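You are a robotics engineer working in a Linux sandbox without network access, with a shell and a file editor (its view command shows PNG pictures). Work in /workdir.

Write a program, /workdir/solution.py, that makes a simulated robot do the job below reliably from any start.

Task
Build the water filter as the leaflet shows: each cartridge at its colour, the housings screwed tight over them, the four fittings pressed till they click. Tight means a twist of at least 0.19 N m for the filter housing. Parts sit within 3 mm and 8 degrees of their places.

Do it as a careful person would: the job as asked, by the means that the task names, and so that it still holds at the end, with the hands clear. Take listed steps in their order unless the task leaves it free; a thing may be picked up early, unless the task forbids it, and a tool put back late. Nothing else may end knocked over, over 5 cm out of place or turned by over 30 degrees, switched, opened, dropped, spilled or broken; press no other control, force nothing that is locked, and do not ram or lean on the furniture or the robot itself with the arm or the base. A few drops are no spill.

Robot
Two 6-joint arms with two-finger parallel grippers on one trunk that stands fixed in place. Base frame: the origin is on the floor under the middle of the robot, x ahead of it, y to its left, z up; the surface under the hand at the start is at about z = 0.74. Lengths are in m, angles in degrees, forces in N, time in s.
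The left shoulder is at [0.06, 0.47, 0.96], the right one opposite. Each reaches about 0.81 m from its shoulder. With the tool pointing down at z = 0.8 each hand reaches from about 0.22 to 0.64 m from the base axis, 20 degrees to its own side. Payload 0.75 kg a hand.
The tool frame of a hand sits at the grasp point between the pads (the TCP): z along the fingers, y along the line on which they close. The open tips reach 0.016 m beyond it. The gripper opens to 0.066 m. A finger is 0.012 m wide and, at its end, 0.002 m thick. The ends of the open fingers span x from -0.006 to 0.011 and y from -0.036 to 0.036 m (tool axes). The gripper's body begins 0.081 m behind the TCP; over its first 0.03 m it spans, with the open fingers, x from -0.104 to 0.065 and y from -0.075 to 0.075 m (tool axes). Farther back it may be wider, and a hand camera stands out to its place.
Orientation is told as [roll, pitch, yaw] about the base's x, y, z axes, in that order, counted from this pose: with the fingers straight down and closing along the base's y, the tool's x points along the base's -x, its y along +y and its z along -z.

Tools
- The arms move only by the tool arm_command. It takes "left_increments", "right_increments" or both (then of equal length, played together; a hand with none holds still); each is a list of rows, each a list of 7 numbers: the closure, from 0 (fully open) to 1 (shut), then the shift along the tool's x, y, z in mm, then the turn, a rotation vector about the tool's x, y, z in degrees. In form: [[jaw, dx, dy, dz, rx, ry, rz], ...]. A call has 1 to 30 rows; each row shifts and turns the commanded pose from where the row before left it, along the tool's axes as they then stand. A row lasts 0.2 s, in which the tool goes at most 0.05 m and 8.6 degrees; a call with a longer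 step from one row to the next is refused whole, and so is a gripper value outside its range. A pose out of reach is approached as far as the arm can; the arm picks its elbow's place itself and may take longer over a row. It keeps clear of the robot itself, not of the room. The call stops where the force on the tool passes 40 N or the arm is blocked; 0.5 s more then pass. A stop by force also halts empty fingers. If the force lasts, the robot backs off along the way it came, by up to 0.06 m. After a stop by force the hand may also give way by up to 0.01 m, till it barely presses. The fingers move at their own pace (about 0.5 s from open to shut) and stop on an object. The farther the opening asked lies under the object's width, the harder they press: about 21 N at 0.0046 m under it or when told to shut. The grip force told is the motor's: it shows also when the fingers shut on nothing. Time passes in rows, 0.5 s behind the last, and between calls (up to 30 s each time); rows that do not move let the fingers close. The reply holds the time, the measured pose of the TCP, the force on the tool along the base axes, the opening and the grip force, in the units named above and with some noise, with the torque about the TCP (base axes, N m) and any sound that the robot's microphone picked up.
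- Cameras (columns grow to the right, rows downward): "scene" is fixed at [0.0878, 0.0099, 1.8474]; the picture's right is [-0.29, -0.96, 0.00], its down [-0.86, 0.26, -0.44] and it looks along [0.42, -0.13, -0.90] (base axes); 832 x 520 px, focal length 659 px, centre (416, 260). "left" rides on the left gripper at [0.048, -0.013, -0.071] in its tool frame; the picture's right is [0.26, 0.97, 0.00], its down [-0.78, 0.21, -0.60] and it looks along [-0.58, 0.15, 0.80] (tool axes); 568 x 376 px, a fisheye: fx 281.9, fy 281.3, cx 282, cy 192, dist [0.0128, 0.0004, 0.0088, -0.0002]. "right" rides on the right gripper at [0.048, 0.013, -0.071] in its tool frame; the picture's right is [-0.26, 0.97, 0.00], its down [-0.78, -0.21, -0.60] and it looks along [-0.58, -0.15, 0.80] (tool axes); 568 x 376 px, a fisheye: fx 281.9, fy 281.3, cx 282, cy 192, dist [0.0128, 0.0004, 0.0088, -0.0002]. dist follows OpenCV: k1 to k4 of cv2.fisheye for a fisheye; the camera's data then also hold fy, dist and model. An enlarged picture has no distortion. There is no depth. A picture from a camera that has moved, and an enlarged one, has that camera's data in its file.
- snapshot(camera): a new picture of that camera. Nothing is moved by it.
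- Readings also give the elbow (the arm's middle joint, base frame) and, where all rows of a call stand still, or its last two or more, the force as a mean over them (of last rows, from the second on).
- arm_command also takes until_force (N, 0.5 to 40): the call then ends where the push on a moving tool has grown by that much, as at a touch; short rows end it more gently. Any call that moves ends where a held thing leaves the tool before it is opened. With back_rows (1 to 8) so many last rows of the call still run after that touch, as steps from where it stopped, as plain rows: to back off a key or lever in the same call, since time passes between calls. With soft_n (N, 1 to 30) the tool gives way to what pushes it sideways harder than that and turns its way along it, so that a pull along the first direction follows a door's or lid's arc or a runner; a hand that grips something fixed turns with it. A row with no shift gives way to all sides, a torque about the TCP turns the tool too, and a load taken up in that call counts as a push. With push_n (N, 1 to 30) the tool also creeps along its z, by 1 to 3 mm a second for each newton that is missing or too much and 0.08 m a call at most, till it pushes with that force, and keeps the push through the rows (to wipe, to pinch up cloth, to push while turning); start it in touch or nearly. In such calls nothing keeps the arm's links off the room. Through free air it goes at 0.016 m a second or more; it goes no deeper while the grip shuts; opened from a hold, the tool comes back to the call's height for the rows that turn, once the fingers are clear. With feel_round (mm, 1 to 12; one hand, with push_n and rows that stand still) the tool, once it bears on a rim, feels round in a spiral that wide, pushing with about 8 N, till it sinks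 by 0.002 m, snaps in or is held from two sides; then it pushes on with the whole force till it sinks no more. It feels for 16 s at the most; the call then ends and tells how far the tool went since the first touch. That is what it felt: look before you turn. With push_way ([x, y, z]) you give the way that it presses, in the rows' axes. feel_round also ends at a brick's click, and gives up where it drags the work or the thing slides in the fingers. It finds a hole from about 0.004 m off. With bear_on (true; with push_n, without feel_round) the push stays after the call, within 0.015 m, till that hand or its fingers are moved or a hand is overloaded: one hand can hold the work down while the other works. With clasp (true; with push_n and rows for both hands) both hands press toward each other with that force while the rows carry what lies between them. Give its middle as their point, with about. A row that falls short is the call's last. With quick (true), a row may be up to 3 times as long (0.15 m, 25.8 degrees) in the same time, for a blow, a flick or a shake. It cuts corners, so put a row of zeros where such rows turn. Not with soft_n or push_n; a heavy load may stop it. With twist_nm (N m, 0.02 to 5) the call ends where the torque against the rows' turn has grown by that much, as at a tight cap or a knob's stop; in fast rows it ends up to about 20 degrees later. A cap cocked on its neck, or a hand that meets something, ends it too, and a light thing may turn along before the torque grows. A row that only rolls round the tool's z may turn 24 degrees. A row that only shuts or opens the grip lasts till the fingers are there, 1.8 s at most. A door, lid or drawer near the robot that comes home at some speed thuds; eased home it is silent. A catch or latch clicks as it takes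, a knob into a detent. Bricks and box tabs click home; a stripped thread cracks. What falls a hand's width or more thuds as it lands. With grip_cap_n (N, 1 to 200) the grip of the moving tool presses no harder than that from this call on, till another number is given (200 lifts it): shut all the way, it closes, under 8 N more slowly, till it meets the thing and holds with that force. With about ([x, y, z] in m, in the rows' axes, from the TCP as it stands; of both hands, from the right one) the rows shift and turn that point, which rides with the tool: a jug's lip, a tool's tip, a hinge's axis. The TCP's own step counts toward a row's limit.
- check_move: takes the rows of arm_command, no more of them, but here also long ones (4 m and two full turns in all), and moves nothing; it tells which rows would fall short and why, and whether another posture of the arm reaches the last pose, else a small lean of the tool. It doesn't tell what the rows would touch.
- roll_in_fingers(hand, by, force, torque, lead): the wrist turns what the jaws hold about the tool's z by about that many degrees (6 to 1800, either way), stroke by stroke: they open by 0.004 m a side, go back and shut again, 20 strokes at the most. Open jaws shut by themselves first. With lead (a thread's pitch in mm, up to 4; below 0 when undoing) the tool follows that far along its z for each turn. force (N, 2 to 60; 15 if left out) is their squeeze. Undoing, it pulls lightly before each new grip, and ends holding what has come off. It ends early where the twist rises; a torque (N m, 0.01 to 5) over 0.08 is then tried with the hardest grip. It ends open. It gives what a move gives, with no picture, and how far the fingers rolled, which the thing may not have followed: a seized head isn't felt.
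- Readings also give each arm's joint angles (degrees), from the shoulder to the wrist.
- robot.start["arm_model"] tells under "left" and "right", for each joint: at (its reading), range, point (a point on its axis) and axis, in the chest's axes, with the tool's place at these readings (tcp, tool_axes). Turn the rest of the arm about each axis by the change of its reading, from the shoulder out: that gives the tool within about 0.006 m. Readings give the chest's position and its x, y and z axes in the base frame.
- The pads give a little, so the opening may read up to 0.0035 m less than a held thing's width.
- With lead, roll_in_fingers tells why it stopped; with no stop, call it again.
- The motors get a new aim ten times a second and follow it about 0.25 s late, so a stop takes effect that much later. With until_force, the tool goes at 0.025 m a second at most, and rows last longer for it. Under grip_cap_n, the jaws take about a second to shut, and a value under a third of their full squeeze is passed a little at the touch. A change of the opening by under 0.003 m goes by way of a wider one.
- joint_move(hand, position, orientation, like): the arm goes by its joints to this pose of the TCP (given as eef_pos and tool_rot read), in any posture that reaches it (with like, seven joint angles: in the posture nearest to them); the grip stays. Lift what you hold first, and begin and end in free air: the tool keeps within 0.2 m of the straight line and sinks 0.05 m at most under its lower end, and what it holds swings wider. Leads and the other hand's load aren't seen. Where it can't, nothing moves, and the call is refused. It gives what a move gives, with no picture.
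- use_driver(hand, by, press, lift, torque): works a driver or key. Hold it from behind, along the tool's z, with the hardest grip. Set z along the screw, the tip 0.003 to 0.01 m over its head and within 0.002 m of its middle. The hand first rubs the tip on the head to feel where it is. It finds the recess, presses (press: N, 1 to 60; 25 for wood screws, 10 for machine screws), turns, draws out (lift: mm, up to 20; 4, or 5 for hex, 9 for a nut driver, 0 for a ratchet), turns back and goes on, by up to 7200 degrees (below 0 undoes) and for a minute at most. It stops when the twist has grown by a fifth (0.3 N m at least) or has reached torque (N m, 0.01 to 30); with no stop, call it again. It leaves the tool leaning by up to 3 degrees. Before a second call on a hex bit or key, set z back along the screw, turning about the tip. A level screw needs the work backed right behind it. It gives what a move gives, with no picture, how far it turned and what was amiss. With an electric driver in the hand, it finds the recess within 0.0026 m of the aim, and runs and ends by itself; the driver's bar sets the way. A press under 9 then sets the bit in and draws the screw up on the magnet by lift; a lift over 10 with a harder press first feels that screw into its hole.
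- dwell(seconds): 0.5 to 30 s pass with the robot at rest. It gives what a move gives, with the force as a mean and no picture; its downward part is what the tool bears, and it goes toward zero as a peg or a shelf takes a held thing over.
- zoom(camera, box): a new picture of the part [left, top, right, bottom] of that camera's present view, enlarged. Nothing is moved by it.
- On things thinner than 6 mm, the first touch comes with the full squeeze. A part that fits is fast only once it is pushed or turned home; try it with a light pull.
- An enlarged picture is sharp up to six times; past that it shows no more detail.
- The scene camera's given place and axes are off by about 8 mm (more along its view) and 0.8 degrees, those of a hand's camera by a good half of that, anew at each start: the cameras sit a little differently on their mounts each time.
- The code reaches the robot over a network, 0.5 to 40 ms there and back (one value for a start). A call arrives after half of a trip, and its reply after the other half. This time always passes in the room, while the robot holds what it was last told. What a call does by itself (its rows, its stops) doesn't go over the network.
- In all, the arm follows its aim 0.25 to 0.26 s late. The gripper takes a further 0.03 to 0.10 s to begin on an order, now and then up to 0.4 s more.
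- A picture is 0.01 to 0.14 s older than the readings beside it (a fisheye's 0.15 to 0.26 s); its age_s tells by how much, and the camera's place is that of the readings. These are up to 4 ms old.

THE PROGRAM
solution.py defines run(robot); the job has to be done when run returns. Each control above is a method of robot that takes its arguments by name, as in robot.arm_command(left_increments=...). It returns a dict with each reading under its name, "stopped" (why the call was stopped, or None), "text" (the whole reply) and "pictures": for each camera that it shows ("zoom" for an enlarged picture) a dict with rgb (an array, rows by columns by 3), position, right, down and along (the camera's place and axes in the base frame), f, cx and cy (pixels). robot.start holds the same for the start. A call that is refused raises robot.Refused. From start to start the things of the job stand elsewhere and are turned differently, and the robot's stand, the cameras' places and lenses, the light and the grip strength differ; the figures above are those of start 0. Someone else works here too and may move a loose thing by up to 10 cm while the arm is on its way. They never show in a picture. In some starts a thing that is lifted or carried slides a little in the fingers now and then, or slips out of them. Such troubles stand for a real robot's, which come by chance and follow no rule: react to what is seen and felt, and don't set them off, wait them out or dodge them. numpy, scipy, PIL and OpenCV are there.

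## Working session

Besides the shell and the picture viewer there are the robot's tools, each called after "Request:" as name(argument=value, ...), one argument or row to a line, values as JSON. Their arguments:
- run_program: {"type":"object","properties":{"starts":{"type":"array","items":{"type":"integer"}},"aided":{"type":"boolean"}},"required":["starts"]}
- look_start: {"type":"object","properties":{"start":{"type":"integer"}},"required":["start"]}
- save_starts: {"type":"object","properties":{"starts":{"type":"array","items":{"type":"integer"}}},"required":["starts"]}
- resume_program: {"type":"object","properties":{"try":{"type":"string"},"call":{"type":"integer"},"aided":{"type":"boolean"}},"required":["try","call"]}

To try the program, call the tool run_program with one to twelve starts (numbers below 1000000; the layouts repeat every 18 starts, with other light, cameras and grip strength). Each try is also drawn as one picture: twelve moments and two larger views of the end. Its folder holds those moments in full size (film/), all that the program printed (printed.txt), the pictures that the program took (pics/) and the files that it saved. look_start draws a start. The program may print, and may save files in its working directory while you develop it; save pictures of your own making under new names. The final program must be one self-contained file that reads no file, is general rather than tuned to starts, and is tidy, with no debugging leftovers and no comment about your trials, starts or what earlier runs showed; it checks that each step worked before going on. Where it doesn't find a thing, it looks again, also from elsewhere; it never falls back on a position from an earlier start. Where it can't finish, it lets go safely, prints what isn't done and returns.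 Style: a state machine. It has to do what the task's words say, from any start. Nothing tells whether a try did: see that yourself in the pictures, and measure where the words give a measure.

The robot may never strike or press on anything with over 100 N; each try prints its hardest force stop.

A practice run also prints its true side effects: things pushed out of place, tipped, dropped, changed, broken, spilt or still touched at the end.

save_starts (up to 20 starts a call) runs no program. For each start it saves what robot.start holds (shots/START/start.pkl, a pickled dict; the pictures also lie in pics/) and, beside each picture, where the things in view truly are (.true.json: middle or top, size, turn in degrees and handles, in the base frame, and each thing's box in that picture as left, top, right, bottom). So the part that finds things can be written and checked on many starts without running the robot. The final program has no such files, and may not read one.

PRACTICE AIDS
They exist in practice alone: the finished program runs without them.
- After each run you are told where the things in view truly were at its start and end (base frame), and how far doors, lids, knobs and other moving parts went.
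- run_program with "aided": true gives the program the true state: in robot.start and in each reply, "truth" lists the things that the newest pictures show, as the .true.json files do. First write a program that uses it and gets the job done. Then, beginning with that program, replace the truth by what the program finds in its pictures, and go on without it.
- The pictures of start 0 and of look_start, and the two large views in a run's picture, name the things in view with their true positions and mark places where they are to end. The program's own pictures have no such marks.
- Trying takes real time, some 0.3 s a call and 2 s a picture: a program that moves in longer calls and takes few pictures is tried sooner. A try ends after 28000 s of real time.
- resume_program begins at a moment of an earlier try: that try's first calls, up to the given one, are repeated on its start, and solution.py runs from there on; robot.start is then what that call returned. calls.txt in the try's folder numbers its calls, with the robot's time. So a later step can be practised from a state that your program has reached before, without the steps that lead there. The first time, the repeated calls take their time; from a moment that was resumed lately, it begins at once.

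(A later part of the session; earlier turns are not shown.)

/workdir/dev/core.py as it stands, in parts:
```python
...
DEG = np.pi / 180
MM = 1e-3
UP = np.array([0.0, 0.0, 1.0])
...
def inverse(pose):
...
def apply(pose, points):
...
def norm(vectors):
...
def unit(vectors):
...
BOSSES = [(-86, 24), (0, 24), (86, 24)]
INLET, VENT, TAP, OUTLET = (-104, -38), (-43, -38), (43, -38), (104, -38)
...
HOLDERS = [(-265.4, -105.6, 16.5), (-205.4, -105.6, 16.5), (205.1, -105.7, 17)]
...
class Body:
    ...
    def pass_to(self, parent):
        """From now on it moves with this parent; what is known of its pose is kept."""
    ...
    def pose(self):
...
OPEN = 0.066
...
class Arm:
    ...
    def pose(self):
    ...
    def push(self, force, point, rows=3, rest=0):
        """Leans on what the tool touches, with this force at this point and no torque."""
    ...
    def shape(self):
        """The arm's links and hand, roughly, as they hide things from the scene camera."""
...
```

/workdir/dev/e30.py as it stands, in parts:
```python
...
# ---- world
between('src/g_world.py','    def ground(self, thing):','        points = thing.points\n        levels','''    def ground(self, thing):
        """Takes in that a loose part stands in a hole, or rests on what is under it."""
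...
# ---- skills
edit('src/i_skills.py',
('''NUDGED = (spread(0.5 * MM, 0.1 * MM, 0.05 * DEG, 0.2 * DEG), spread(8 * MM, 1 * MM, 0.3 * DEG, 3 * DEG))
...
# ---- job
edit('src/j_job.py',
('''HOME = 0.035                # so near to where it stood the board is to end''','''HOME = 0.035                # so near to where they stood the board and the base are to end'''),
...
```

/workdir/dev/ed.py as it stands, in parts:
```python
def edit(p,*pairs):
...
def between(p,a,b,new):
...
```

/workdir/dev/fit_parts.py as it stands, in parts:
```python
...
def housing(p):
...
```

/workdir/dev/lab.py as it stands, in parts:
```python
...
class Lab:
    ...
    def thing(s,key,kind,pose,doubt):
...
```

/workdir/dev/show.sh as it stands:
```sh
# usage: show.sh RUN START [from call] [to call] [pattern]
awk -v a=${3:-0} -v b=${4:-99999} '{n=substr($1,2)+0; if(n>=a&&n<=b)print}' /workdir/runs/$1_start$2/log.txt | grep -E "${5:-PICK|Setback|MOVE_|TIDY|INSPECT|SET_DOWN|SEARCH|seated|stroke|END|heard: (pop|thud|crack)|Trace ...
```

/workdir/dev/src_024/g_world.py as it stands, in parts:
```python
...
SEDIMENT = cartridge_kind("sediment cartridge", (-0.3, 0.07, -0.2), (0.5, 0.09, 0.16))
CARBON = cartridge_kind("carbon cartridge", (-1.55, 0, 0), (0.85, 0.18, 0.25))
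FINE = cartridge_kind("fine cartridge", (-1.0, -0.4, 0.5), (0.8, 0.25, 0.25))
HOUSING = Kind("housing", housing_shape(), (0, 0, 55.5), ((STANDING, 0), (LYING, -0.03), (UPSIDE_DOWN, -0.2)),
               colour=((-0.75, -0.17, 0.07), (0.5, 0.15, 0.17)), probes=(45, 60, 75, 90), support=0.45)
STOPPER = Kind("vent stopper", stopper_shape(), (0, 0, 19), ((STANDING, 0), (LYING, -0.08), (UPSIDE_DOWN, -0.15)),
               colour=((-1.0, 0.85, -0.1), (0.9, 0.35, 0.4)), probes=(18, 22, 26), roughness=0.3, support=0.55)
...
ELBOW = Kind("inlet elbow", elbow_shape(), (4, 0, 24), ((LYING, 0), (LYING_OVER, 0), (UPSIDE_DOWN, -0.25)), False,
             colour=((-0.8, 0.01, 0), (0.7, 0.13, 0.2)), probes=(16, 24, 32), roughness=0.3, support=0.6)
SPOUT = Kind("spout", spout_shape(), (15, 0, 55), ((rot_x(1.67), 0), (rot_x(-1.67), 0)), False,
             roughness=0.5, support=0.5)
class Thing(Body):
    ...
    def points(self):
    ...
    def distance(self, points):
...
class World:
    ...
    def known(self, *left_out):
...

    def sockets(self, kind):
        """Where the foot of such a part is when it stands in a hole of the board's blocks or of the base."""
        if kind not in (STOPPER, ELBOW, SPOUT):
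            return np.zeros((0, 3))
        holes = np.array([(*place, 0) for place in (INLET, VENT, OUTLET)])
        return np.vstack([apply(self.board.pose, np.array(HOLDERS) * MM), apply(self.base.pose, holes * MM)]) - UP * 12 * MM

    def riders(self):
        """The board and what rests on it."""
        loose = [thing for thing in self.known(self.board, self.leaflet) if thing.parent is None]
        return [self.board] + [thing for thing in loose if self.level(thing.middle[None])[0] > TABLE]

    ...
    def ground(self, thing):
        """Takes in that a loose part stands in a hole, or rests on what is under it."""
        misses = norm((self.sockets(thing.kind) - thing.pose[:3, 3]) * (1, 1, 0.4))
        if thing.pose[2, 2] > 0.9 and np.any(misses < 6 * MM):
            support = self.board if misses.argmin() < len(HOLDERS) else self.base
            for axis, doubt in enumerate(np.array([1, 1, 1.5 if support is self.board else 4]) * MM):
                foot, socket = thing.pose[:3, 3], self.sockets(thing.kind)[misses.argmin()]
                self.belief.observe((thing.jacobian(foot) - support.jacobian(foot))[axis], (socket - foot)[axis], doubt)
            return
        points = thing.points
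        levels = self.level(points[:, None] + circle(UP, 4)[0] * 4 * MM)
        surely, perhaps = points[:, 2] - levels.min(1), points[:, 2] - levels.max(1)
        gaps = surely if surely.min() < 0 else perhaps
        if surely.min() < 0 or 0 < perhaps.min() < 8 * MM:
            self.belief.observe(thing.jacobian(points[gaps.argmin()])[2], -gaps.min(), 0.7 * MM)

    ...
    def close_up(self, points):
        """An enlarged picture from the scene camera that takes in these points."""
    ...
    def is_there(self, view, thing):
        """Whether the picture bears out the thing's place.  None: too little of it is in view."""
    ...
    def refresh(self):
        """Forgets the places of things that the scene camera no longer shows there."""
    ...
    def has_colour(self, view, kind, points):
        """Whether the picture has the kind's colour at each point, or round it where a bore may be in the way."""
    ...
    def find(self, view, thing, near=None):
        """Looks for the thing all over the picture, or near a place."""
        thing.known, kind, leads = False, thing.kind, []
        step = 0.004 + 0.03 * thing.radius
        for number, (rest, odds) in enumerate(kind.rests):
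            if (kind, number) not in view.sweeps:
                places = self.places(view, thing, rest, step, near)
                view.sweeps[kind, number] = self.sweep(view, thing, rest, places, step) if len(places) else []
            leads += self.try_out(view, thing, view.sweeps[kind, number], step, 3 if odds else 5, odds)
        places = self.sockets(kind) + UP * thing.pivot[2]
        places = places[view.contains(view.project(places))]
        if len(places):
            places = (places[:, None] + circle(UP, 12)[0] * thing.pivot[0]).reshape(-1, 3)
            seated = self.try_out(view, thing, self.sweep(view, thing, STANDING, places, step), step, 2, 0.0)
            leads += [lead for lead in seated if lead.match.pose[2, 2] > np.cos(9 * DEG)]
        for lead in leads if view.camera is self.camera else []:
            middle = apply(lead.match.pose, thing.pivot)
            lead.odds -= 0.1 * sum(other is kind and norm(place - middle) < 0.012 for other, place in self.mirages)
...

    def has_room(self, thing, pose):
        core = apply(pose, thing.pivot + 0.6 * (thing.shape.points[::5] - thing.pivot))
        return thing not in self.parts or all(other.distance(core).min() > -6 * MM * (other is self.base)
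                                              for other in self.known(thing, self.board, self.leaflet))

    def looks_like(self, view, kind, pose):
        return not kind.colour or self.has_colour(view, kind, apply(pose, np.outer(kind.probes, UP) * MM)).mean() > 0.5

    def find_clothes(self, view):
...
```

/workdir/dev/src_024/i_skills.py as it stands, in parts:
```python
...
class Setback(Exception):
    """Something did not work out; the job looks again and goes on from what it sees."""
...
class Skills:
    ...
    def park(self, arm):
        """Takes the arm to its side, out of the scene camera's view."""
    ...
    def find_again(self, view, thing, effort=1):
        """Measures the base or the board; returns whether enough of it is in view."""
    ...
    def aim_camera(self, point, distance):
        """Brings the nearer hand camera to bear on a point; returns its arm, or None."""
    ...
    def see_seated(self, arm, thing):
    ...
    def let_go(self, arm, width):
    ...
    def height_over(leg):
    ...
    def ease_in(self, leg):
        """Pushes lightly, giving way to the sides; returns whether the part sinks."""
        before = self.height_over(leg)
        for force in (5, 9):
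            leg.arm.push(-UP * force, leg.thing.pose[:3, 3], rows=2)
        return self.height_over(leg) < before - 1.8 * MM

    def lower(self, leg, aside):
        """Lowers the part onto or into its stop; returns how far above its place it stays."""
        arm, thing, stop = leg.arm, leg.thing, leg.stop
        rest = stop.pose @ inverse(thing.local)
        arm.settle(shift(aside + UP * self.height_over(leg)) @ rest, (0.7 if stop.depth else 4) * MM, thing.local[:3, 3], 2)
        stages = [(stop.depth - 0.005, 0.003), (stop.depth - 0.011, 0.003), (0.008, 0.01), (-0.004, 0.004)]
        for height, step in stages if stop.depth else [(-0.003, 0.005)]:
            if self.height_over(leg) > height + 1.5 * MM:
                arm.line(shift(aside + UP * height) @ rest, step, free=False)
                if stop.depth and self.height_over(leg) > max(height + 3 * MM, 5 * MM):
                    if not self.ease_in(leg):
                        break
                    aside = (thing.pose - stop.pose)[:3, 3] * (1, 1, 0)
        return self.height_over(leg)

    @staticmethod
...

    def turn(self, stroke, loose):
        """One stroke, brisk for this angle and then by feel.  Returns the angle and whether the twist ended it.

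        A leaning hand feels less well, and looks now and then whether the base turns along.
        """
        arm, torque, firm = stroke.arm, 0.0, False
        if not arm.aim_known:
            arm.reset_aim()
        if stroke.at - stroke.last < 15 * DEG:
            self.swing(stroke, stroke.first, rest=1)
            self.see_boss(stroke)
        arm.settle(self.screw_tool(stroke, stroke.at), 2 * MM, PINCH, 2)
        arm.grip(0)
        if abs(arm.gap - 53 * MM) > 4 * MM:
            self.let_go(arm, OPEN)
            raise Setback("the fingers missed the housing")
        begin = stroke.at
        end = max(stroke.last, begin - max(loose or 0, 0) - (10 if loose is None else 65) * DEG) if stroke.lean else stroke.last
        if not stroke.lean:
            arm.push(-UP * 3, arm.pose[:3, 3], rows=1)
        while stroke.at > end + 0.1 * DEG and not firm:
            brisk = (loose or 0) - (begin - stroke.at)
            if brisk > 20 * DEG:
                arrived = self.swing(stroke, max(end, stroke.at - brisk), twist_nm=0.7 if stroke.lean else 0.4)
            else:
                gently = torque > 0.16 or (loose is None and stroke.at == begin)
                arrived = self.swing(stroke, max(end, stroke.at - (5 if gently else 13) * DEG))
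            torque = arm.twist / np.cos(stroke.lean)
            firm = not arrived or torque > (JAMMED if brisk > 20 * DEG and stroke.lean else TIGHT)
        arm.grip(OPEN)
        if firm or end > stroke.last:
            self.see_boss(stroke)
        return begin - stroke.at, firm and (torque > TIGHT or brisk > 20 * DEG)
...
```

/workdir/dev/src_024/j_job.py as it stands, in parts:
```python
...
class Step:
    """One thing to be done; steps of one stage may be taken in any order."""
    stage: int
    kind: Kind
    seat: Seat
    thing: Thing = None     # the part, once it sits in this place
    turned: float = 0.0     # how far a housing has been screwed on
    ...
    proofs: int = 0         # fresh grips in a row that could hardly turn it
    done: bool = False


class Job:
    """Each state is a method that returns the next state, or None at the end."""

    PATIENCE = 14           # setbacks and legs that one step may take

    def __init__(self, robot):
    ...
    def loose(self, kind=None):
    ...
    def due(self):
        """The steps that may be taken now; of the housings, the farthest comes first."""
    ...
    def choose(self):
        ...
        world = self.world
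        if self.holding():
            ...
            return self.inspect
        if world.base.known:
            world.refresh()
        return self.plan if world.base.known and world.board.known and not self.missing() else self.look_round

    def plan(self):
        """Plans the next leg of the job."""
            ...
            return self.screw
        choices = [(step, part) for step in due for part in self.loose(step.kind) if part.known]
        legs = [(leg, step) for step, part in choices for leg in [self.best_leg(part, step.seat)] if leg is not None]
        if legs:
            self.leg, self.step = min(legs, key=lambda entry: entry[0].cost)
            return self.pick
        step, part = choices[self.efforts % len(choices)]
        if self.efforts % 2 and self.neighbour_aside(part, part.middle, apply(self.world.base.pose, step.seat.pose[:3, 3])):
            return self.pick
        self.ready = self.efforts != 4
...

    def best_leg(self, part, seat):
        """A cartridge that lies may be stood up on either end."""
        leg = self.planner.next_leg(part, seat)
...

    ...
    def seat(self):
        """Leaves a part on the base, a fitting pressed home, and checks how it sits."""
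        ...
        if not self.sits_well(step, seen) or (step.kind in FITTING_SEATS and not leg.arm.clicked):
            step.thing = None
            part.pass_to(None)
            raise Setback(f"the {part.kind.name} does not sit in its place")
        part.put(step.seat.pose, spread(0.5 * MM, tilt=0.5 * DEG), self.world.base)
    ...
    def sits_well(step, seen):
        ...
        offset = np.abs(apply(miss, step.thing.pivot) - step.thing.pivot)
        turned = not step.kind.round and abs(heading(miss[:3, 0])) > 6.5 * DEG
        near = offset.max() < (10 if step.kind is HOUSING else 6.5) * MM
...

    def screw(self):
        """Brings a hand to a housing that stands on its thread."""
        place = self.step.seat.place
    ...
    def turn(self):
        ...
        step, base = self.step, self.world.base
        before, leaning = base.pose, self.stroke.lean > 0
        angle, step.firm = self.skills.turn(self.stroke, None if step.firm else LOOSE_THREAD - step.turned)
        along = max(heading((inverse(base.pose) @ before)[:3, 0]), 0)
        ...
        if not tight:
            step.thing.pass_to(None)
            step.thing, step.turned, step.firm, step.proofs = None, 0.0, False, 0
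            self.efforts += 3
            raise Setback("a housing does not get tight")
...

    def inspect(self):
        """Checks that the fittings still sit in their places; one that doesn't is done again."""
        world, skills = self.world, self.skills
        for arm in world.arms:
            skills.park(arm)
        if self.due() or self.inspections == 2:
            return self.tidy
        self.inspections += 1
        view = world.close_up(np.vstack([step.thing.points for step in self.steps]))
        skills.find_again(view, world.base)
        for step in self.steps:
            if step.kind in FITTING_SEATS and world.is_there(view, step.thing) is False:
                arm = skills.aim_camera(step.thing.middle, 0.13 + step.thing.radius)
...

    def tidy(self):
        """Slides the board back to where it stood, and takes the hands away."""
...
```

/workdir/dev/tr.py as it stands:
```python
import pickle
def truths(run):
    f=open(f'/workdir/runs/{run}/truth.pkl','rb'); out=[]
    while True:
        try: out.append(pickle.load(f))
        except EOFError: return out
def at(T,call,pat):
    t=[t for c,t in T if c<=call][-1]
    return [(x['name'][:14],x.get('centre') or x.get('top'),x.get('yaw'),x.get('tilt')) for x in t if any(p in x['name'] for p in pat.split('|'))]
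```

```bash
cd /workdir; W=170 sh dev/show.sh 023 50 268 291 "PICK|line|push|ease|Setback|lower|PUT|go |grip|seated"; grep -h "lower housing" runs/023_start*/log.txt | awk '{$1="";$2="";print}' | sed 's/  */ /g;s/aside.*off/off/;s/sight.*//;s/lower housing//' | tr '\n' ' '
```

```text
[268 t437] PUT 
[269 t441] go right [50 40 47 -3 59 5] err [ 1.1 -2.7 -1.1] [-0.4 0.2 -0.3]
[272 t443] line z 1.0047 err [-1.8 -1.5 -4.4] [-0.7 0.4 0.1] F [5.1, 6.1, -1.0]
[275 t446] line z 0.9877 err [-1.8 1.4 -3.7] [-0.1 0.2 0.1] F [-0.7, 0.2, 0.4]
[278 t448] line z 0.9838 err [-0.1 -1. -3.1] [-0.2 0.3 0. ] F [1.9, 1.9, 1.7]
[279 t449] line z 0.9838 err [ 0.2 -0.5 -0.6] [-0.3 0. 0.1] F [-6.5, -8.2, -3.2]
[280 t450] line z 0.9778 err [0.9 0.9 5.4] [ 0.1 -0.3 -0. ] F [1.6, 1.3, 1.9]
[281 t451] push [-0. -0. -5.] F [-1.3, -1.5, 0.6] [-81. 20.5 83.5]
[282 t452] push [-0. -0. -9.] F [0.7, 0.4, 1.9] [-74.6 13.2 59.5]
[282 t452] ease True 94.5 52.5
[283 t453] line z 0.8968 err [1. 2.3 5.1] [ 0.6 -0.2 -0. ] F [7.0, 8.2, -1.3]
[284 t454] push [-0. -0. -5.] F [-2.4, -3.0, 4.0] [-74.7 11.2 9. ]
[285 t455] push [-0. -0. -9.] F [-1.0, -1.7, 13.9] [-74.1 10.3 8.3]
[285 t455] ease True 13.1 1.3
[286 t456] line z 0.8848 err [0.7 0.5 3. ] [ 0.2 -0.1 -0.1] F [6.3, 7.8, -0.9]
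[286 t456] lower housing -> -1.1 aside [0. 0.] off [-12.7 -11. -1. ] sight [ 0.4 0.3 -0.9]
[287 t457] push [-0. -0. -1.5] F [1.3, 2.1, 7.6] [-75.1 11.1 5.9]
[288 t460] grip 0.066 gap 0.0659 0.0 F [-0.8, -1.4, -0.4]
[289 t461] line z 0.9328 err [ 1.4 -1.5 1.9] [ 0.1 -0.1 -0.2] F [0.9, 0.3, -3.9]
[290 t461] seated housing True [-82.9 20.5 8.1] tilt 8.7 yaw 89.5
[290 t461] Setback: the housing does not sit in its place.
[291 t461] PICK housing right w54 41>33 filter base c0.2
  -> 1.5 off [-0.3 0.3 1.5]    -> 2.0 off [-0.2 -0.7 2. ]    -> 2.2 off [-0.1 -0. 2.2]    -> -0.1 off [-1.4 -0.3 -0.1]    -> 1.6 off [-0.8 -3.6 1.7]    -> -1.9 off [-3.1 -1.3 -2.3]    -> 4.0 off [ 0.9 -0.9 4. ]    -> 1.0 off [-0.2 -0.9 1. ]    -> 1.6 off [-0.9 -0.8 1.6]    -> 1.3 off [ 0.2 -0.1 1.3]    -> -1.1 off [-12.7 -11. -1. ]    -> 1.8 off [1.2 0.6 1.7]    -> 1.7 off [-0.6 -0.3 1.7]    -> 2.2 off [-0.5 -0.3 2.2]    -> 1.4 off [-0.8 -0.9 1.4]    -> 1.6 off [-0.7 -0.6 1.6]    -> 1.8 off [0.6 0.5 1.8]    -> 2.6 off [-0.1 -0. 2.6]    -> 2.2 off [-0.4 -0.3 2.2]    -> 1.8 off [0.1 0.2 1.8]    -> 2.9 off [-9.1 -3.9 3.1]    -> 1.8 off [-0.2 -0.1 1.8]    -> 2.5 off [-0.8 -0.8 2.5]    -> 0.9 off [0.4 0.9 0.9]    -> -1.5 off [-14.3 -14.4 -1.3]    -> 1.1 off [ 0.2 -0.4 1.1]    -> 3.1 off [0.4 0.2 3.1]    -> 1.2 off [-0.4 0.6 1.2]    -> 1.9 off [-1.1 -1.3 1.9]    -> 1.4 off [-1.7 -0.3 1.4]    -> 3.7 off [-5.5 -0.3 3.8]    -> 2.3 off [-0. -1. 2.3]    -> 0.7 off [ 0.8 -0.6 0.5]    -> 2.3 off [ 0.1 -1.8 2.3]    -> 1.3 off [ 1. -0.5 1.3]    -> 1.5 off [ 0.2 -0.4 1.5]    -> 2.3 off [ 0.5 -0.7 2.3]    -> 0.7 off [-0.6 0.5 0.7]    -> 1.2 off [-1.1 0.2 1.2]    -> 7.1 off [ 8.9 -0.1 6.5]    -> 0.4 off [-0.4 1. 0.4]  
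```

```bash
cd /workdir/dev; cat > t37.py <<'E'
import glob,re,numpy as np
from tr import *
for d in sorted(glob.glob('/workdir/runs/02[23]_start*')):
    run=d.split('/')[-1]
    try: T=truths(run)
    except Exception: continue
    L=open(d+'/log.txt').read().splitlines(); out=[]
    for name,pat,ref in (('inlet elbow','elbow',180),('spout','spout',-90)):
        s=[l for l in L if 'seated '+name in l]
        for l in s:
            c=int(l[1:].split()[0]); yaw=float(l.split('yaw')[1]); tilt=l.split('tilt')[1].split()[0]
            try: t=at(T,c+3,pat)[0][2]-at(T,c+3,'filter base')[0][2]
            except Exception: t=np.nan
            out.append(f"{pat[:2]} {(yaw-ref+180)%360-180:.1f}/{(t+180)%360-180:.0f} t{tilt}")
    print(run[2:3],run[-2:],*out,sep=' | ')
E
python3 t37.py; cd ..; grep -h "lower [fsc].* cartridge\|lower [vti]\|lower spout" runs/023_start*/log.txt | python3 -c "
import sys,re,numpy as np
for l in sys.stdin:
    h=float(l.split('->')[1].split()[0]); o=np.array(l.split('off [')[1].split(']')[0].split(),float)
    if h<6 and np.hypot(*o[:2])>4: print(l.split()[3],h,o[:2],end='; ')
"
```

```text
2 | 36 | el -0.3/0 t0.3 | sp 0.5/1 t1.2
2 | 37 | el 0.3/0 t0.2 | sp -0.1/-1 t1.1
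2 | 38
2 | 39
2 | 40 | el -0.8/0 t1.5 | sp -0.3/0 t0.9
2 | 41 | el -8.6/-9 t0.4 | el 0.3/0 t0.2
2 | 42
2 | 43 | el -0.2/0 t0.5 | sp -0.4/0 t1.7
2 | 44 | el -0.7/-1 t1.3 | sp 0.3/0 t0.6
2 | 45
2 | 49 | el -8.4/-9 t0.1 | el -0.2/0 t0.3 | sp -1.7/-3 t1.7
2 | 53 | el -0.5/-1 t1.0
3 | 46 | el -0.5/1 t0.6 | sp 0.3/0 t0.9
3 | 47 | el -0.7/0 t1.4 | sp -3.0/-3 t2.2
3 | 48 | el 0.5/1 t1.0 | sp 1.8/1 t0.9
3 | 50 | el -0.8/0 t0.1 | sp 0.2/0 t1.1
3 | 51 | el 0.0/1 t0.8 | sp 7.5/8 t2.0 | sp -0.3/0 t1.0
3 | 52 | el -1.2/-1 t1.3 | sp -0.1/0 t1.1
3 | 56 | el 0.9/1 t1.6 | sp -2.3/-1 t1.3
3 | 57 | el -0.6/-1 t1.0 | sp 0.5/0 t0.3
3 | 59 | el -2.3/-3 t0.2 | sp -0.6/-1 t0.1
3 | 60 | el 0.1/0 t1.3 | sp 0.3/1 t0.9
3 | 63 | el 0.2/0 t0.5 | sp 2.5/2 t1.0
3 | 71 | el 0.1/0 t0.6 | sp 0.0/0 t2.0
inlet 2.0 [-2.7 -3.2]; spout -0.1 [-0.8 -4.1]; 
```

```bash
cd /workdir; W=150 sh dev/show.sh 023 51 668 692 "see.*spout|line|push|ease|Setback|lower|PUT|go |grip|seated|heard"
```

```text
[668 t977] see#223 spout True sup 0.93 n 274 st 1.7 [0.1 0.7 1.8] [ 1. 0.3 -0.3]
[668 t977] PUT 
[669 t980] go right [ 15 54 61 56 61 -98] err [-2.1 1.4 -1.5] [-0.2 0.5 0.4]
[670 t980] see#225 spout True sup 0.91 n 211 st 0.9 [-0.1 -0.4 -0.7] [-0. -0.2 0.3]
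[671 t982] line z 0.8334 err [-1. 1.1 -0.5] [-0.1 0.1 -0.1] F [-1.2, 0.4, -3.3]
[672 t982] see#227 spout True sup 0.92 n 214 st 0.6 [0.1 0.1 0.1] [-1.1 0.3 0.3]
[673 t984] line z 0.8163 err [-1.3 -0.7 -1.2] [0. 0.2 0.3] F [1.1, 0.5, 1.3]
[674 t984] see#229 spout True sup 0.92 n 217 st 0.4 [ 0.1 -0.4 0.1] [0.1 0.1 0.5]
[675 t986] line z 0.815 err [ 0.2 -1. -0.8] [-0.1 -0.2 -0. ] F [10.6, 2.1, -3.9]
[676 t987] line z 0.815 err [ 0.7 -0.8 0.7] [ 0. -0. -0.3] F [-1.3, -0.1, -3.3]
[677 t989] line z 0.8062 err [2.3 0.5 5.9] [ 0.3 -0.5 -0.2] F [-5.5, -2.6, 4.7]
[678 t990] push [-0. -0. -5.] F [1.9, 0.5, 13.6] [106.5 -37.1 0.8]
[679 t991] push [-0. -0. -9.] F [8.2, 2.4, 14.1] [106.4 -37.2 0.7]
[679 t991] ease False 13.4 13.1
[679 t991] lower spout -> 13.1 aside [0. 0.] off [ 2.6 0.7 13. ] sight [ 0.2 0.9 -0.4]
[680 t992] line z 0.8176 err [-2. -0.4 -4.1] [-0.4 1. -0.2] F [0.9, 0.8, -5.1]
[681 t992] see#231 spout True sup 0.91 n 218 st 0.6 [0.2 0.3 0.3] [-1.2 0.2 0.8]
[682 t994] line z 0.8136 err [1.2 0.3 2.8] [ 0. -0.2 -0.1] F [10.6, 1.8, -2.6]
[683 t995] line z 0.8136 err [-0.6 0.4 -0.2] [ 0.1 -0.2 0. ] F [1.7, 0.6, 2.1]
[684 t997] line z 0.8061 err [1.1 1.7 3.6] [ 0.1 -0. 0.1] F [-13.4, -3.1, 4.3]
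[685 t998] push [-0. -0. -5.] F [3.1, 2.3, 3.1] [102.4 -38.1 -9.4]
[686 t998] !! heard: snap 
[686 t998] push [-0. -0. -9.] F [3.6, 0.3, 13.1] [102.5 -39.6 -12.2]
[686 t998] ease True 11.0 0.2
[687 t1000] line z 0.7947 err [0.3 0.5 4.3] [0.1 0. 0.3] F [-1.1, -1.5, 5.7]
[687 t1000] lower spout -> 0.3 aside [-0.3 -0.4] off [-1.3 -0.9 0.3] sight [ 0.2 0.9 -0.4]
[688 t1001] push [-0. -0. -1.5] F [3.6, 0.7, 9.1] [102.8 -38.9 -12.3]
[689 t1001] grip 0.0389 gap 0.0383 0.1 F [4.5, 1.4, 5.4]
[690 t1003] line z 0.8419 err [0.4 0.4 1.5] [ 0.1 -0.5 0.2] F [10.0, 3.8, -3.6]
[691 t1003] see#233 spout True sup 0.92 n 395 st 2.4 [ 2.4 0.1 -0.2] [ 1.7 -0.4 7.2]
[691 t1003] seated spout True [103.5 -37.3 -11.8] tilt 2.0 yaw -82.5
[691 t1003] Setback: the spout does not sit in its place.
```

```bash
cd /workdir/dev; cat t24.py; for s in 46 47 48 50 51 52 56 57 59 60 63 71; do echo -n "$s: "; awk '/ stroke /{printf " |%s",$(NF-1)} / turn [0-9]/{split($4,a,"+"); if(a[1]+a[2]>960) printf " %d+%d%s",a[1],a[2],($5=="True"?"F":"")}' ../runs/023_start$s/log.txt; echo; done
```

```text
from tr import *
import sys,re,numpy as np
def last(T,call,pat):
    for c,t in T[::-1]:
        if c<=call:
            r=at([(c,t)],c,pat)
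            if r: return r
for s in sys.argv[2:]:
    run=f'{sys.argv[1]}_start{s}'; T=truths(run); L=open(f'/workdir/runs/{run}/log.txt').read().split('\n'); out=[]
    for i,l in enumerate(L):
        if l.split()[2:3]==['SCREW']:
            c0=int(l[1:].split()[0]); turns=[]; lean=None
            for m in L[i+1:]:
                w=m.split()
                if w[2]=='stroke': lean=w[4]
                if w[2]=='turn': turns.append((int(m[1:].split()[0]),w[3],w[4]))
                if w[2] in('CHOOSE','SCREW'): c1=int(m[1:].split()[0]); break
            if not turns: continue
            seq=[]
            H0=last(T,c0+4,'housing'); b=last(T,c0+4,'filter base')[0]
            # housing being screwed: the one on the base whose yaw changes
            H1=last(T,turns[0][0],'housing')
            cand=[h for h in H1 if abs(h[1][2]-.84)<.012 and all(np.hypot(h[1][0]-g[1][0],h[1][1]-g[1][1])>.02 or abs(h[2]-g[2])>8 for g in H0)]
            if not cand: out.append('?'); continue
            pos=np.array(cand[0][1])
            def rel(c):
                h=min(last(T,c,'housing'),key=lambda h:np.linalg.norm(np.array(h[1])-pos)); return h[2]-last(T,c,'filter base')[0][2]
            r0=rel(c0+4); tot=lambda c: 1080+(-(rel(c)-r0)+180)%360-180
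            firm=[t for t in turns if t[2]=='True']
            out.append(f"lean{lean} "+' '.join(f"{sum(map(int,t[1].split('+')))}/{tot(t[0]):.0f}" for t in firm[-5:])+f" base{last(T,c1,'filter base')[0][2]-b[2]:+.0f}")
    print(s,' | '.join(out))
46:  |22 930+65 995+65 1060+25F 1085+5F 1090+5F |0 960+145F 1105+5F |0 945+127F 1072+5F
47:  |0 960+119F 1079+10F |0 960+127F 1087+5F |0 945+122F 1066+10F
48:  |14 929+66 995+65 1060+24 1084+18F 1102+5F |0 960+124F 1084+5F |0 960+127F 1087+5F
50:  |38 945+65 1010+65 1075+26F 1101+5F 1106+5F |22 870+125 995+20 1015+65 1080+18F 1098+10F |0 960+119F 1079+5F
51:  |38 918+77 995+38 1033+65 1098+18F 1116+5F |14 850+145 994+25 1019+65 1084+18F 1102+5F |0 960+119F 1079+10F
52:  |0 960+119F 1079+10F |0 960+122F 1082+5F |0 960+179F 1139+10F
56:  |30 930+65 995+65 1060+25 1085+65 1150+26F 1176+5F 1181+5F |0 960+119F 1079+5F |0 960+119F 1079+5F
57:  |38 950+65 1015+30 1045+44F 1088+10 1098+13F 1111+10F |38 960+65 1025+55 1080+26F 1105+5F 1110+10 1119+13F 1131+10F |0 960+129F 1089+5F
59:  |38 910+85 994+45 1039+52F 1090+5F 1095+10 1104+13F 1117+10F |0 960+283F 1242+5F |0 945+315 1260+46F 1306+5F
60:  |38 879+110 988+65 1052+45 1097+57F 1152+5F 1157+5F |0 959+262F 1220+5F |0 960+119F 1079+5F
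63:  |38 958+65 1023+55F 1074+5F |0 960+119F 1079+5F |0 960+119F 1078+5F
71:  |38 935+65 1000+20 1020+65 1085+13F 1097+5F |38 875+120 995+65 1060+26F 1086+5F 1091+10 1101+13F 1114+5F |14 960+65 1025+65F 1090+5F 1095+10F
```

```bash
cd /workdir/dev; python3 - <<'E'
from ed import *
edit('src/i_skills.py',
("""        for force in (5, 9):
            leg.arm.push(-UP * force, leg.thing.pose[:3, 3], rows=2)
        return""","""        for force in (5, 9):
            if force == 5 or self.height_over(leg) > min(before, leg.stop.depth) - 2.5 * MM:
                leg.arm.push(-UP * force, leg.thing.pose[:3, 3], rows=2)
        return"""),
("""        for height, step in stages if stop.depth else [(-0.003, 0.005)]:
""","""        lag = (9 if thing.kind is HOUSING else 3) * MM      # so far the hand may trail with nothing in its way
        for height, step in stages if stop.depth else [(-0.003, 0.005)]:
"""),
("""max(height + 3 * MM, 5 * MM):""","""max(height + lag, 5 * MM):"""),
("""                    aside = (thing.pose - stop.pose)[:3, 3] * (1, 1, 0)
""","""                    aside = (thing.pose - stop.pose)[:3, 3] * (1, 1, 0)
                    aside = unit(aside) * min(norm(aside), 4.5 * MM)
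"""),
("""    def turn(self, stroke, loose):
        \"\"\"One stroke, brisk for this angle and then by feel.  Returns the angle and whether the twist ended it.

        A leaning hand feels less well, and looks now and then whether the base turns along.
        \"\"\"
        arm, torque, firm = stroke.arm, 0.0, False
        if not arm.aim_known:
""","""    def clasp(self, stroke):
        \"\"\"Shuts the fingers where a stroke can begin; returns whether they have the housing.\"\"\"
        arm = stroke.arm
        if not arm.aim_known:
"""),
("""            self.let_go(arm, OPEN)
            raise Setback("the fingers missed the housing")
        begin = stroke.at
""","""            self.let_go(arm, OPEN)
            return False
        return True

    def turn(self, stroke, loose):
        \"\"\"One stroke, brisk for this angle and then by feel.  Returns the angle and whether the twist ended it.

        A leaning hand feels less well, and looks now and then whether the base turns along.
        \"\"\"
        arm, begin, torque, firm = stroke.arm, stroke.at, 0.0, False
"""))
edit('src/j_job.py',
("""    done: bool = False

""","""    done: bool = False

    def undo(self):
        \"\"\"Its part counts as a loose one again.\"\"\"
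        self.thing.pass_to(None)
        self.thing, self.turned, self.firm, self.proofs, self.done = None, 0.0, False, 0, False

"""),
("""        if world.base.known:
            world.refresh()
        return self.plan""","""        if world.base.known:
            world.refresh()
        if world.base.known and self.efforts:
            self.check_seated()
        return self.plan"""),
("""        choices = [(step, part) for step in due for part in self.loose(step.kind) if part.known]
""","""        choices = [(step, part) for step in due for part in self.loose(step.kind) if part.known]
        for step, part in self.intruders(due)[:1]:
            if part.kind is not step.kind:
                if self.aside(part, [], np.zeros(3)):
                    return self.pick
                raise Setback(f"the {part.kind.name} is in the way")
            choices = [(step, part)]
"""),
("""    def best_leg(self, part, seat):
""","""    def intruders(self, steps):
        \"\"\"The loose parts that take up the places of these steps, each with its step.\"\"\"
        return [(step, part) for step in steps for part in self.loose() if part.known
                and step.kind.shape.distance(apply(inverse(self.world.base.pose @ step.seat.pose), part.points)).min() < 2 * MM]

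    def best_leg(self, part, seat):
"""),
("""            step.thing = None
            part.pass_to(None)
            raise Setback(f"the {part.kind.name} does not sit""","""            step.undo()
            raise Setback(f"the {part.kind.name} does not sit"""),
("> 6.5 * DEG","> 5.5 * DEG"),
("""    def screw(self):
""","""    def check_seated(self):
        \"\"\"Checks that the fittings and the bare cartridges still sit in their places; one that doesn't is done again.\"\"\"
        world, skills = self.world, self.skills
        covered = [step.seat.place for step in self.steps if step.kind is HOUSING and step.thing is not None]
        steps = [step for step in self.steps if step.done and step.seat.place not in covered]
        view = world.close_up(np.vstack([world.base.points] + [step.thing.points for step in steps])) if steps else None
        for step in steps:
            if world.is_there(view, step.thing) is False:
                arm = skills.aim_camera(step.thing.middle, 0.13 + step.thing.radius)
                if arm is not None and not self.sits_well(step, skills.see_seated(arm, step.thing)):
                    step.undo()
                    raise Setback(f"the {step.kind.name} has left its place")

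    def screw(self):
"""),
("""        before, leaning = base.pose, self.stroke.lean > 0
""","""        if not self.skills.clasp(self.stroke):
            if not step.turned:
                step.undo()
            raise Setback("the fingers missed the housing")
        before, leaning = base.pose, self.stroke.lean > 0
"""),
("""            step.thing.pass_to(None)
            step.thing, step.turned, step.firm, step.proofs = None, 0.0, False, 0
""","""            step.undo()
"""))
between('src/j_job.py','    def inspect(self):','    def tidy(self):','''    def inspect(self):
        """A last look at the work, with the hands out of the way."""
        world = self.world
        for arm in world.arms:
            self.skills.park(arm)
        if not self.due() and self.inspections < 2:
            self.inspections += 1
            self.skills.find_again(world.close_up(np.vstack([step.thing.points for step in self.steps])), world.base)
            self.check_seated()
        return self.tidy

''')
between('src/g_world.py','    def sockets(self, kind):','    def riders(self):','''    def sockets(self, kind):
        """The things in whose holes or on whose posts such a part may stand, and where its foot then is."""
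        holes = [(self.board, (x, y, z - 12)) for x, y, z in HOLDERS] + [(self.base, (*hole, -12)) for hole in (INLET, VENT, OUTLET)]
        posts = [(self.base, (*boss, 9.7)) for boss in BOSSES]
        sockets = holes if kind in (STOPPER, ELBOW, SPOUT) else posts if kind in (SEDIMENT, CARBON, FINE, HOUSING) else []
        feet = [apply(support.pose, np.array(place) * MM) for support, place in sockets]
        return [support for support, _ in sockets], np.reshape(feet, (-1, 3))

''')
edit('src/g_world.py',
('''        """Takes in that a loose part stands in a hole, or rests on what is under it."""
        misses = norm((self.sockets(thing.kind) - thing.pose[:3, 3]) * (1, 1, 0.4))
''','''        """Takes in that a loose part stands in a socket, or rests on what is under it."""
        supports, feet = self.sockets(thing.kind)
        misses = norm((feet - thing.pose[:3, 3]) * (1, 1, 0.4))
'''),
("""            support = self.board if misses.argmin() < len(HOLDERS) else self.base
""","""            support = supports[misses.argmin()]
"""),
("self.sockets(thing.kind)[misses.argmin()]","self.sockets(thing.kind)[1][misses.argmin()]"),
("places = self.sockets(kind) + UP","places = self.sockets(kind)[1] + UP"),
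("""    def has_room(self, thing, pose):
        core = apply(pose, thing.pivot + 0.6 * (thing.shape.points[::5] - thing.pivot))
        return thing not in self.parts or all(other.distance(core).min() > -6 * MM * (other is self.base)
                                              for other in self.known(thing, self.board, self.leaflet))

    def looks_like(self, view, kind, pose):
        return not kind.colour or self.has_colour(view, kind, apply(pose, np.outer(kind.probes, UP) * MM)).mean() > 0.5
""","""    def covered(self, kind, pose):
        \"\"\"The cartridges on the base that such a part at this pose would stand over.\"\"\"
        return [part for part in self.parts if kind is HOUSING and part.kind.bore and part.parent is self.base
                and norm(part.pose[:3, 3] - pose[:3, 3]) < 0.01]

    def has_room(self, thing, pose):
        core = apply(pose, thing.pivot + 0.6 * (thing.shape.points[::5] - thing.pivot))
        others = self.known(thing, self.board, self.leaflet, *self.covered(thing.kind, pose))
        return thing not in self.parts or all(other.distance(core).min() > -6 * MM * (other is self.base) for other in others)

    def looks_like(self, view, kind, pose):
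        if not kind.colour or self.covered(kind, pose):
            return True
        return self.has_colour(view, kind, apply(pose, np.outer(kind.probes, UP) * MM)).mean() > 0.5
"""))
E
cd ..; python3 build.py; cat dev/replay.py; cat dev/fake.py
```

```text
"""Replays the first survey of a run from its recorded scene pictures."""
from shapefit import *
import pickle,time,sys,json,glob
np.set_printoptions(precision=2,suppress=True,linewidth=200)
def pic(f):
    c=json.load(open(f)); c['rgb']=cv2.imread(f[:-4]+'png')[...,::-1].copy(); return c
class Replay:
    def __init__(s,run):
        d=f'/workdir/runs/{run}/pics/'; s.N=int(run.split('start')[1]); s.start=pickle.load(open(f'/workdir/shots/{s.N%18}/start.pkl','rb')); s.n=0
        s.L=s.start['pictures']['scene']=pic(d+'000_scene.json'); Z=[]
        for f in sorted(glob.glob(d+'*_zoom.json'),key=lambda f:int(f.split('/')[-1].split('_')[0])):
            if json.load(open(f))['position']!=s.L['position']: break
            Z.append(pic(f))
        s.M=dict(Z[0],rgb=np.vstack([np.hstack([Z[0]['rgb'],Z[1]['rgb']]),np.hstack([Z[2]['rgb'],Z[3]['rgb']])])); s.Z=sorted(Z[4:],key=lambda z:z['f'])
        for h,sg in (('left',1),('right',-1)):
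            s.start[h+'_eef_pos']=[.06+.28*np.cos(70*DEG),sg*(.47+.28*np.sin(70*DEG)),1.06]; s.start[h+'_tool_rot']=[0,0,sg*70]
    def zoom(s,camera,box):
        s.n+=1; L=s.L; k=832/(box[2]-box[0]); c=dict(L,f=L['f']*k,cx=(L['cx']-box[0])*k,cy=(L['cy']-box[1])*k); out=None
        for src in [s.M]+(s.Z if k>2.1 else []):
            r=c['f']/src['f']; A=np.array([[r,0,c['cx']-r*src['cx']+(r-1)/2],[0,r,c['cy']-r*src['cy']+(r-1)/2]])
            im=cv2.warpAffine(src['rgb'],A,(832,520),flags=cv2.INTER_CUBIC,borderMode=cv2.BORDER_REPLICATE); m=cv2.warpAffine(np.ones((src['rgb'].shape[:2]),np.uint8),A,(832,520),flags=cv2.INTER_NEAREST)>0
            if out is None: out=im
            else: out[m]=im[m]
        c['rgb']=out; return {'pictures':{'zoom':c}}
def truth(n):
    t=json.load(open(f'/workdir/shots/{n%18}/pics/000_scene.true.json')); return t if isinstance(t,list) else t['things']
def fix_of(W,T):
    tb=[t for t in T if t['name']=='filter base'][0]; return frame(rot_z(tb['yaw']*DEG),[*tb['centre'][:2],.7824])@inverse(W.base.pose)
if __name__=='__main__':
    from fake import check
    for run in sys.argv[1:]:
        R=Replay(run); W=World(R); t=time.time(); W.survey(); T=truth(R.N)
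        print(run,f'{time.time()-t:.0f}s z{R.n}',check(W,T) if any(t['name']=='filter base' for t in T) else [t.kind.name for t in W.things if not t.known],flush=True)
        if os.environ.get('SAVE'): pickle.dump(([(th.known,th.pose) for th in W.things],W.clothes),open(f'/workdir/dev/w{R.N%18}.pkl','wb'))
from shapefit import *
import pickle,time,sys
np.set_printoptions(precision=2,suppress=True,linewidth=200)
class Fake:
    def __init__(s,n):
        s.d=data.load(n); s.start=pickle.load(open(f'/workdir/shots/{n}/start.pkl','rb')); s.M=data.mosaic(s.d); s.n=0
        for h,sg in (('left',1),('right',-1)):
            s.start[h+'_eef_pos']=[.06+.28*np.cos(70*DEG),sg*(.47+.28*np.sin(70*DEG)),1.06]; s.start[h+'_tool_rot']=[0,0,sg*70]
    def zoom(s,camera,box):
        s.n+=1; L=s.d['scene']; k=832/(box[2]-box[0]); c=dict(L,f=L['f']*k,cx=(L['cx']-box[0])*k,cy=(L['cy']-box[1])*k); out=None
        for src in [s.M]+([z for t,z in s.d['zooms'] if norm(np.array([(416-z['cx'])/z['f']-(416-c['cx'])/c['f'],(260-z['cy'])/z['f']-(260-c['cy'])/c['f']]))<.12] if k>2.1 else []):
            r=c['f']/src['f']; A=np.array([[r,0,c['cx']-r*src['cx']+(r-1)/2],[0,r,c['cy']-r*src['cy']+(r-1)/2]])
            im=cv2.warpAffine(src['rgb'],A,(832,520),flags=cv2.INTER_CUBIC,borderMode=cv2.BORDER_REPLICATE); m=cv2.warpAffine(np.ones((src['rgb'].shape[:2]),np.uint8),A,(832,520),flags=cv2.INTER_NEAREST)>0
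            if out is None: out=im
            else: out[m]=im[m]
        c['rgb']=out; return {'pictures':{'zoom':c}}
def check(W,truth):
    tb=[t for t in truth if t['name']=='filter base'][0]
    fix=frame(rot_z(tb['yaw']*DEG),[*tb['centre'][:2],.7824])@inverse(W.base.pose) if W.base.known else np.eye(4); out=[]
    for th in W.things:
        if not th.known: out.append(th.kind.name+' MISSING'); continue
        if th not in W.parts: continue
        p=apply(fix,th.points); loc=th.shape.points; c=apply(fix@th.pose,(loc.min(0)+loc.max(0))/2)
        ts=[t for t in truth if th.kind.name in t['name']]
        if not ts: out.append(th.kind.name+' notruth'); continue
        t=min(ts,key=lambda t:norm(c-t['centre'])); e=norm(c-t['centre'])/MM; tilt=np.degrees(np.arccos(th.pose[2,2]))
        if e>10 or abs(tilt-t["tilt"])>10: out.append(f"{th.kind.name} e{e:.0f} tilt {tilt:.0f}/{t['tilt']}")
    return out
V=os.environ.get('V')
if __name__=='__main__':
    for n in map(int,sys.argv[1:]) if sys.argv[1:] else data.avail():
        R=Fake(n); W=World(R); t=time.time(); sup=[]
        orig=Fitter.refine
        def m(view,thing,effort=1,start=None,fitter=None,f=W.measure):
            def rf(self,*a): r=orig(self,*a); sup.append(round(r.support*100)); return r
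            Fitter.refine=rf; r=f(view,thing,effort,start,fitter); Fitter.refine=orig; V and print(thing.kind.name,sup[-1],twist_between(camera_pose(W.lens),W.camera.pose,np.array([.5,-.1,.75]))*([1e3]*3+[57.3]*3)); return r
        W.measure=m; W.survey()
        print(n,f'{time.time()-t:.0f}s z{R.n}',*sup,len(W.clothes.hulls),check(W,R.d['truth']),flush=True)
        W.robot=None; del W.measure
        for a in W.arms: a.robot=None
        pickle.dump(([(th.known,th.pose) for th in W.things],W.clothes),open(f'/workdir/dev/w{n}.pkl','wb'))
```

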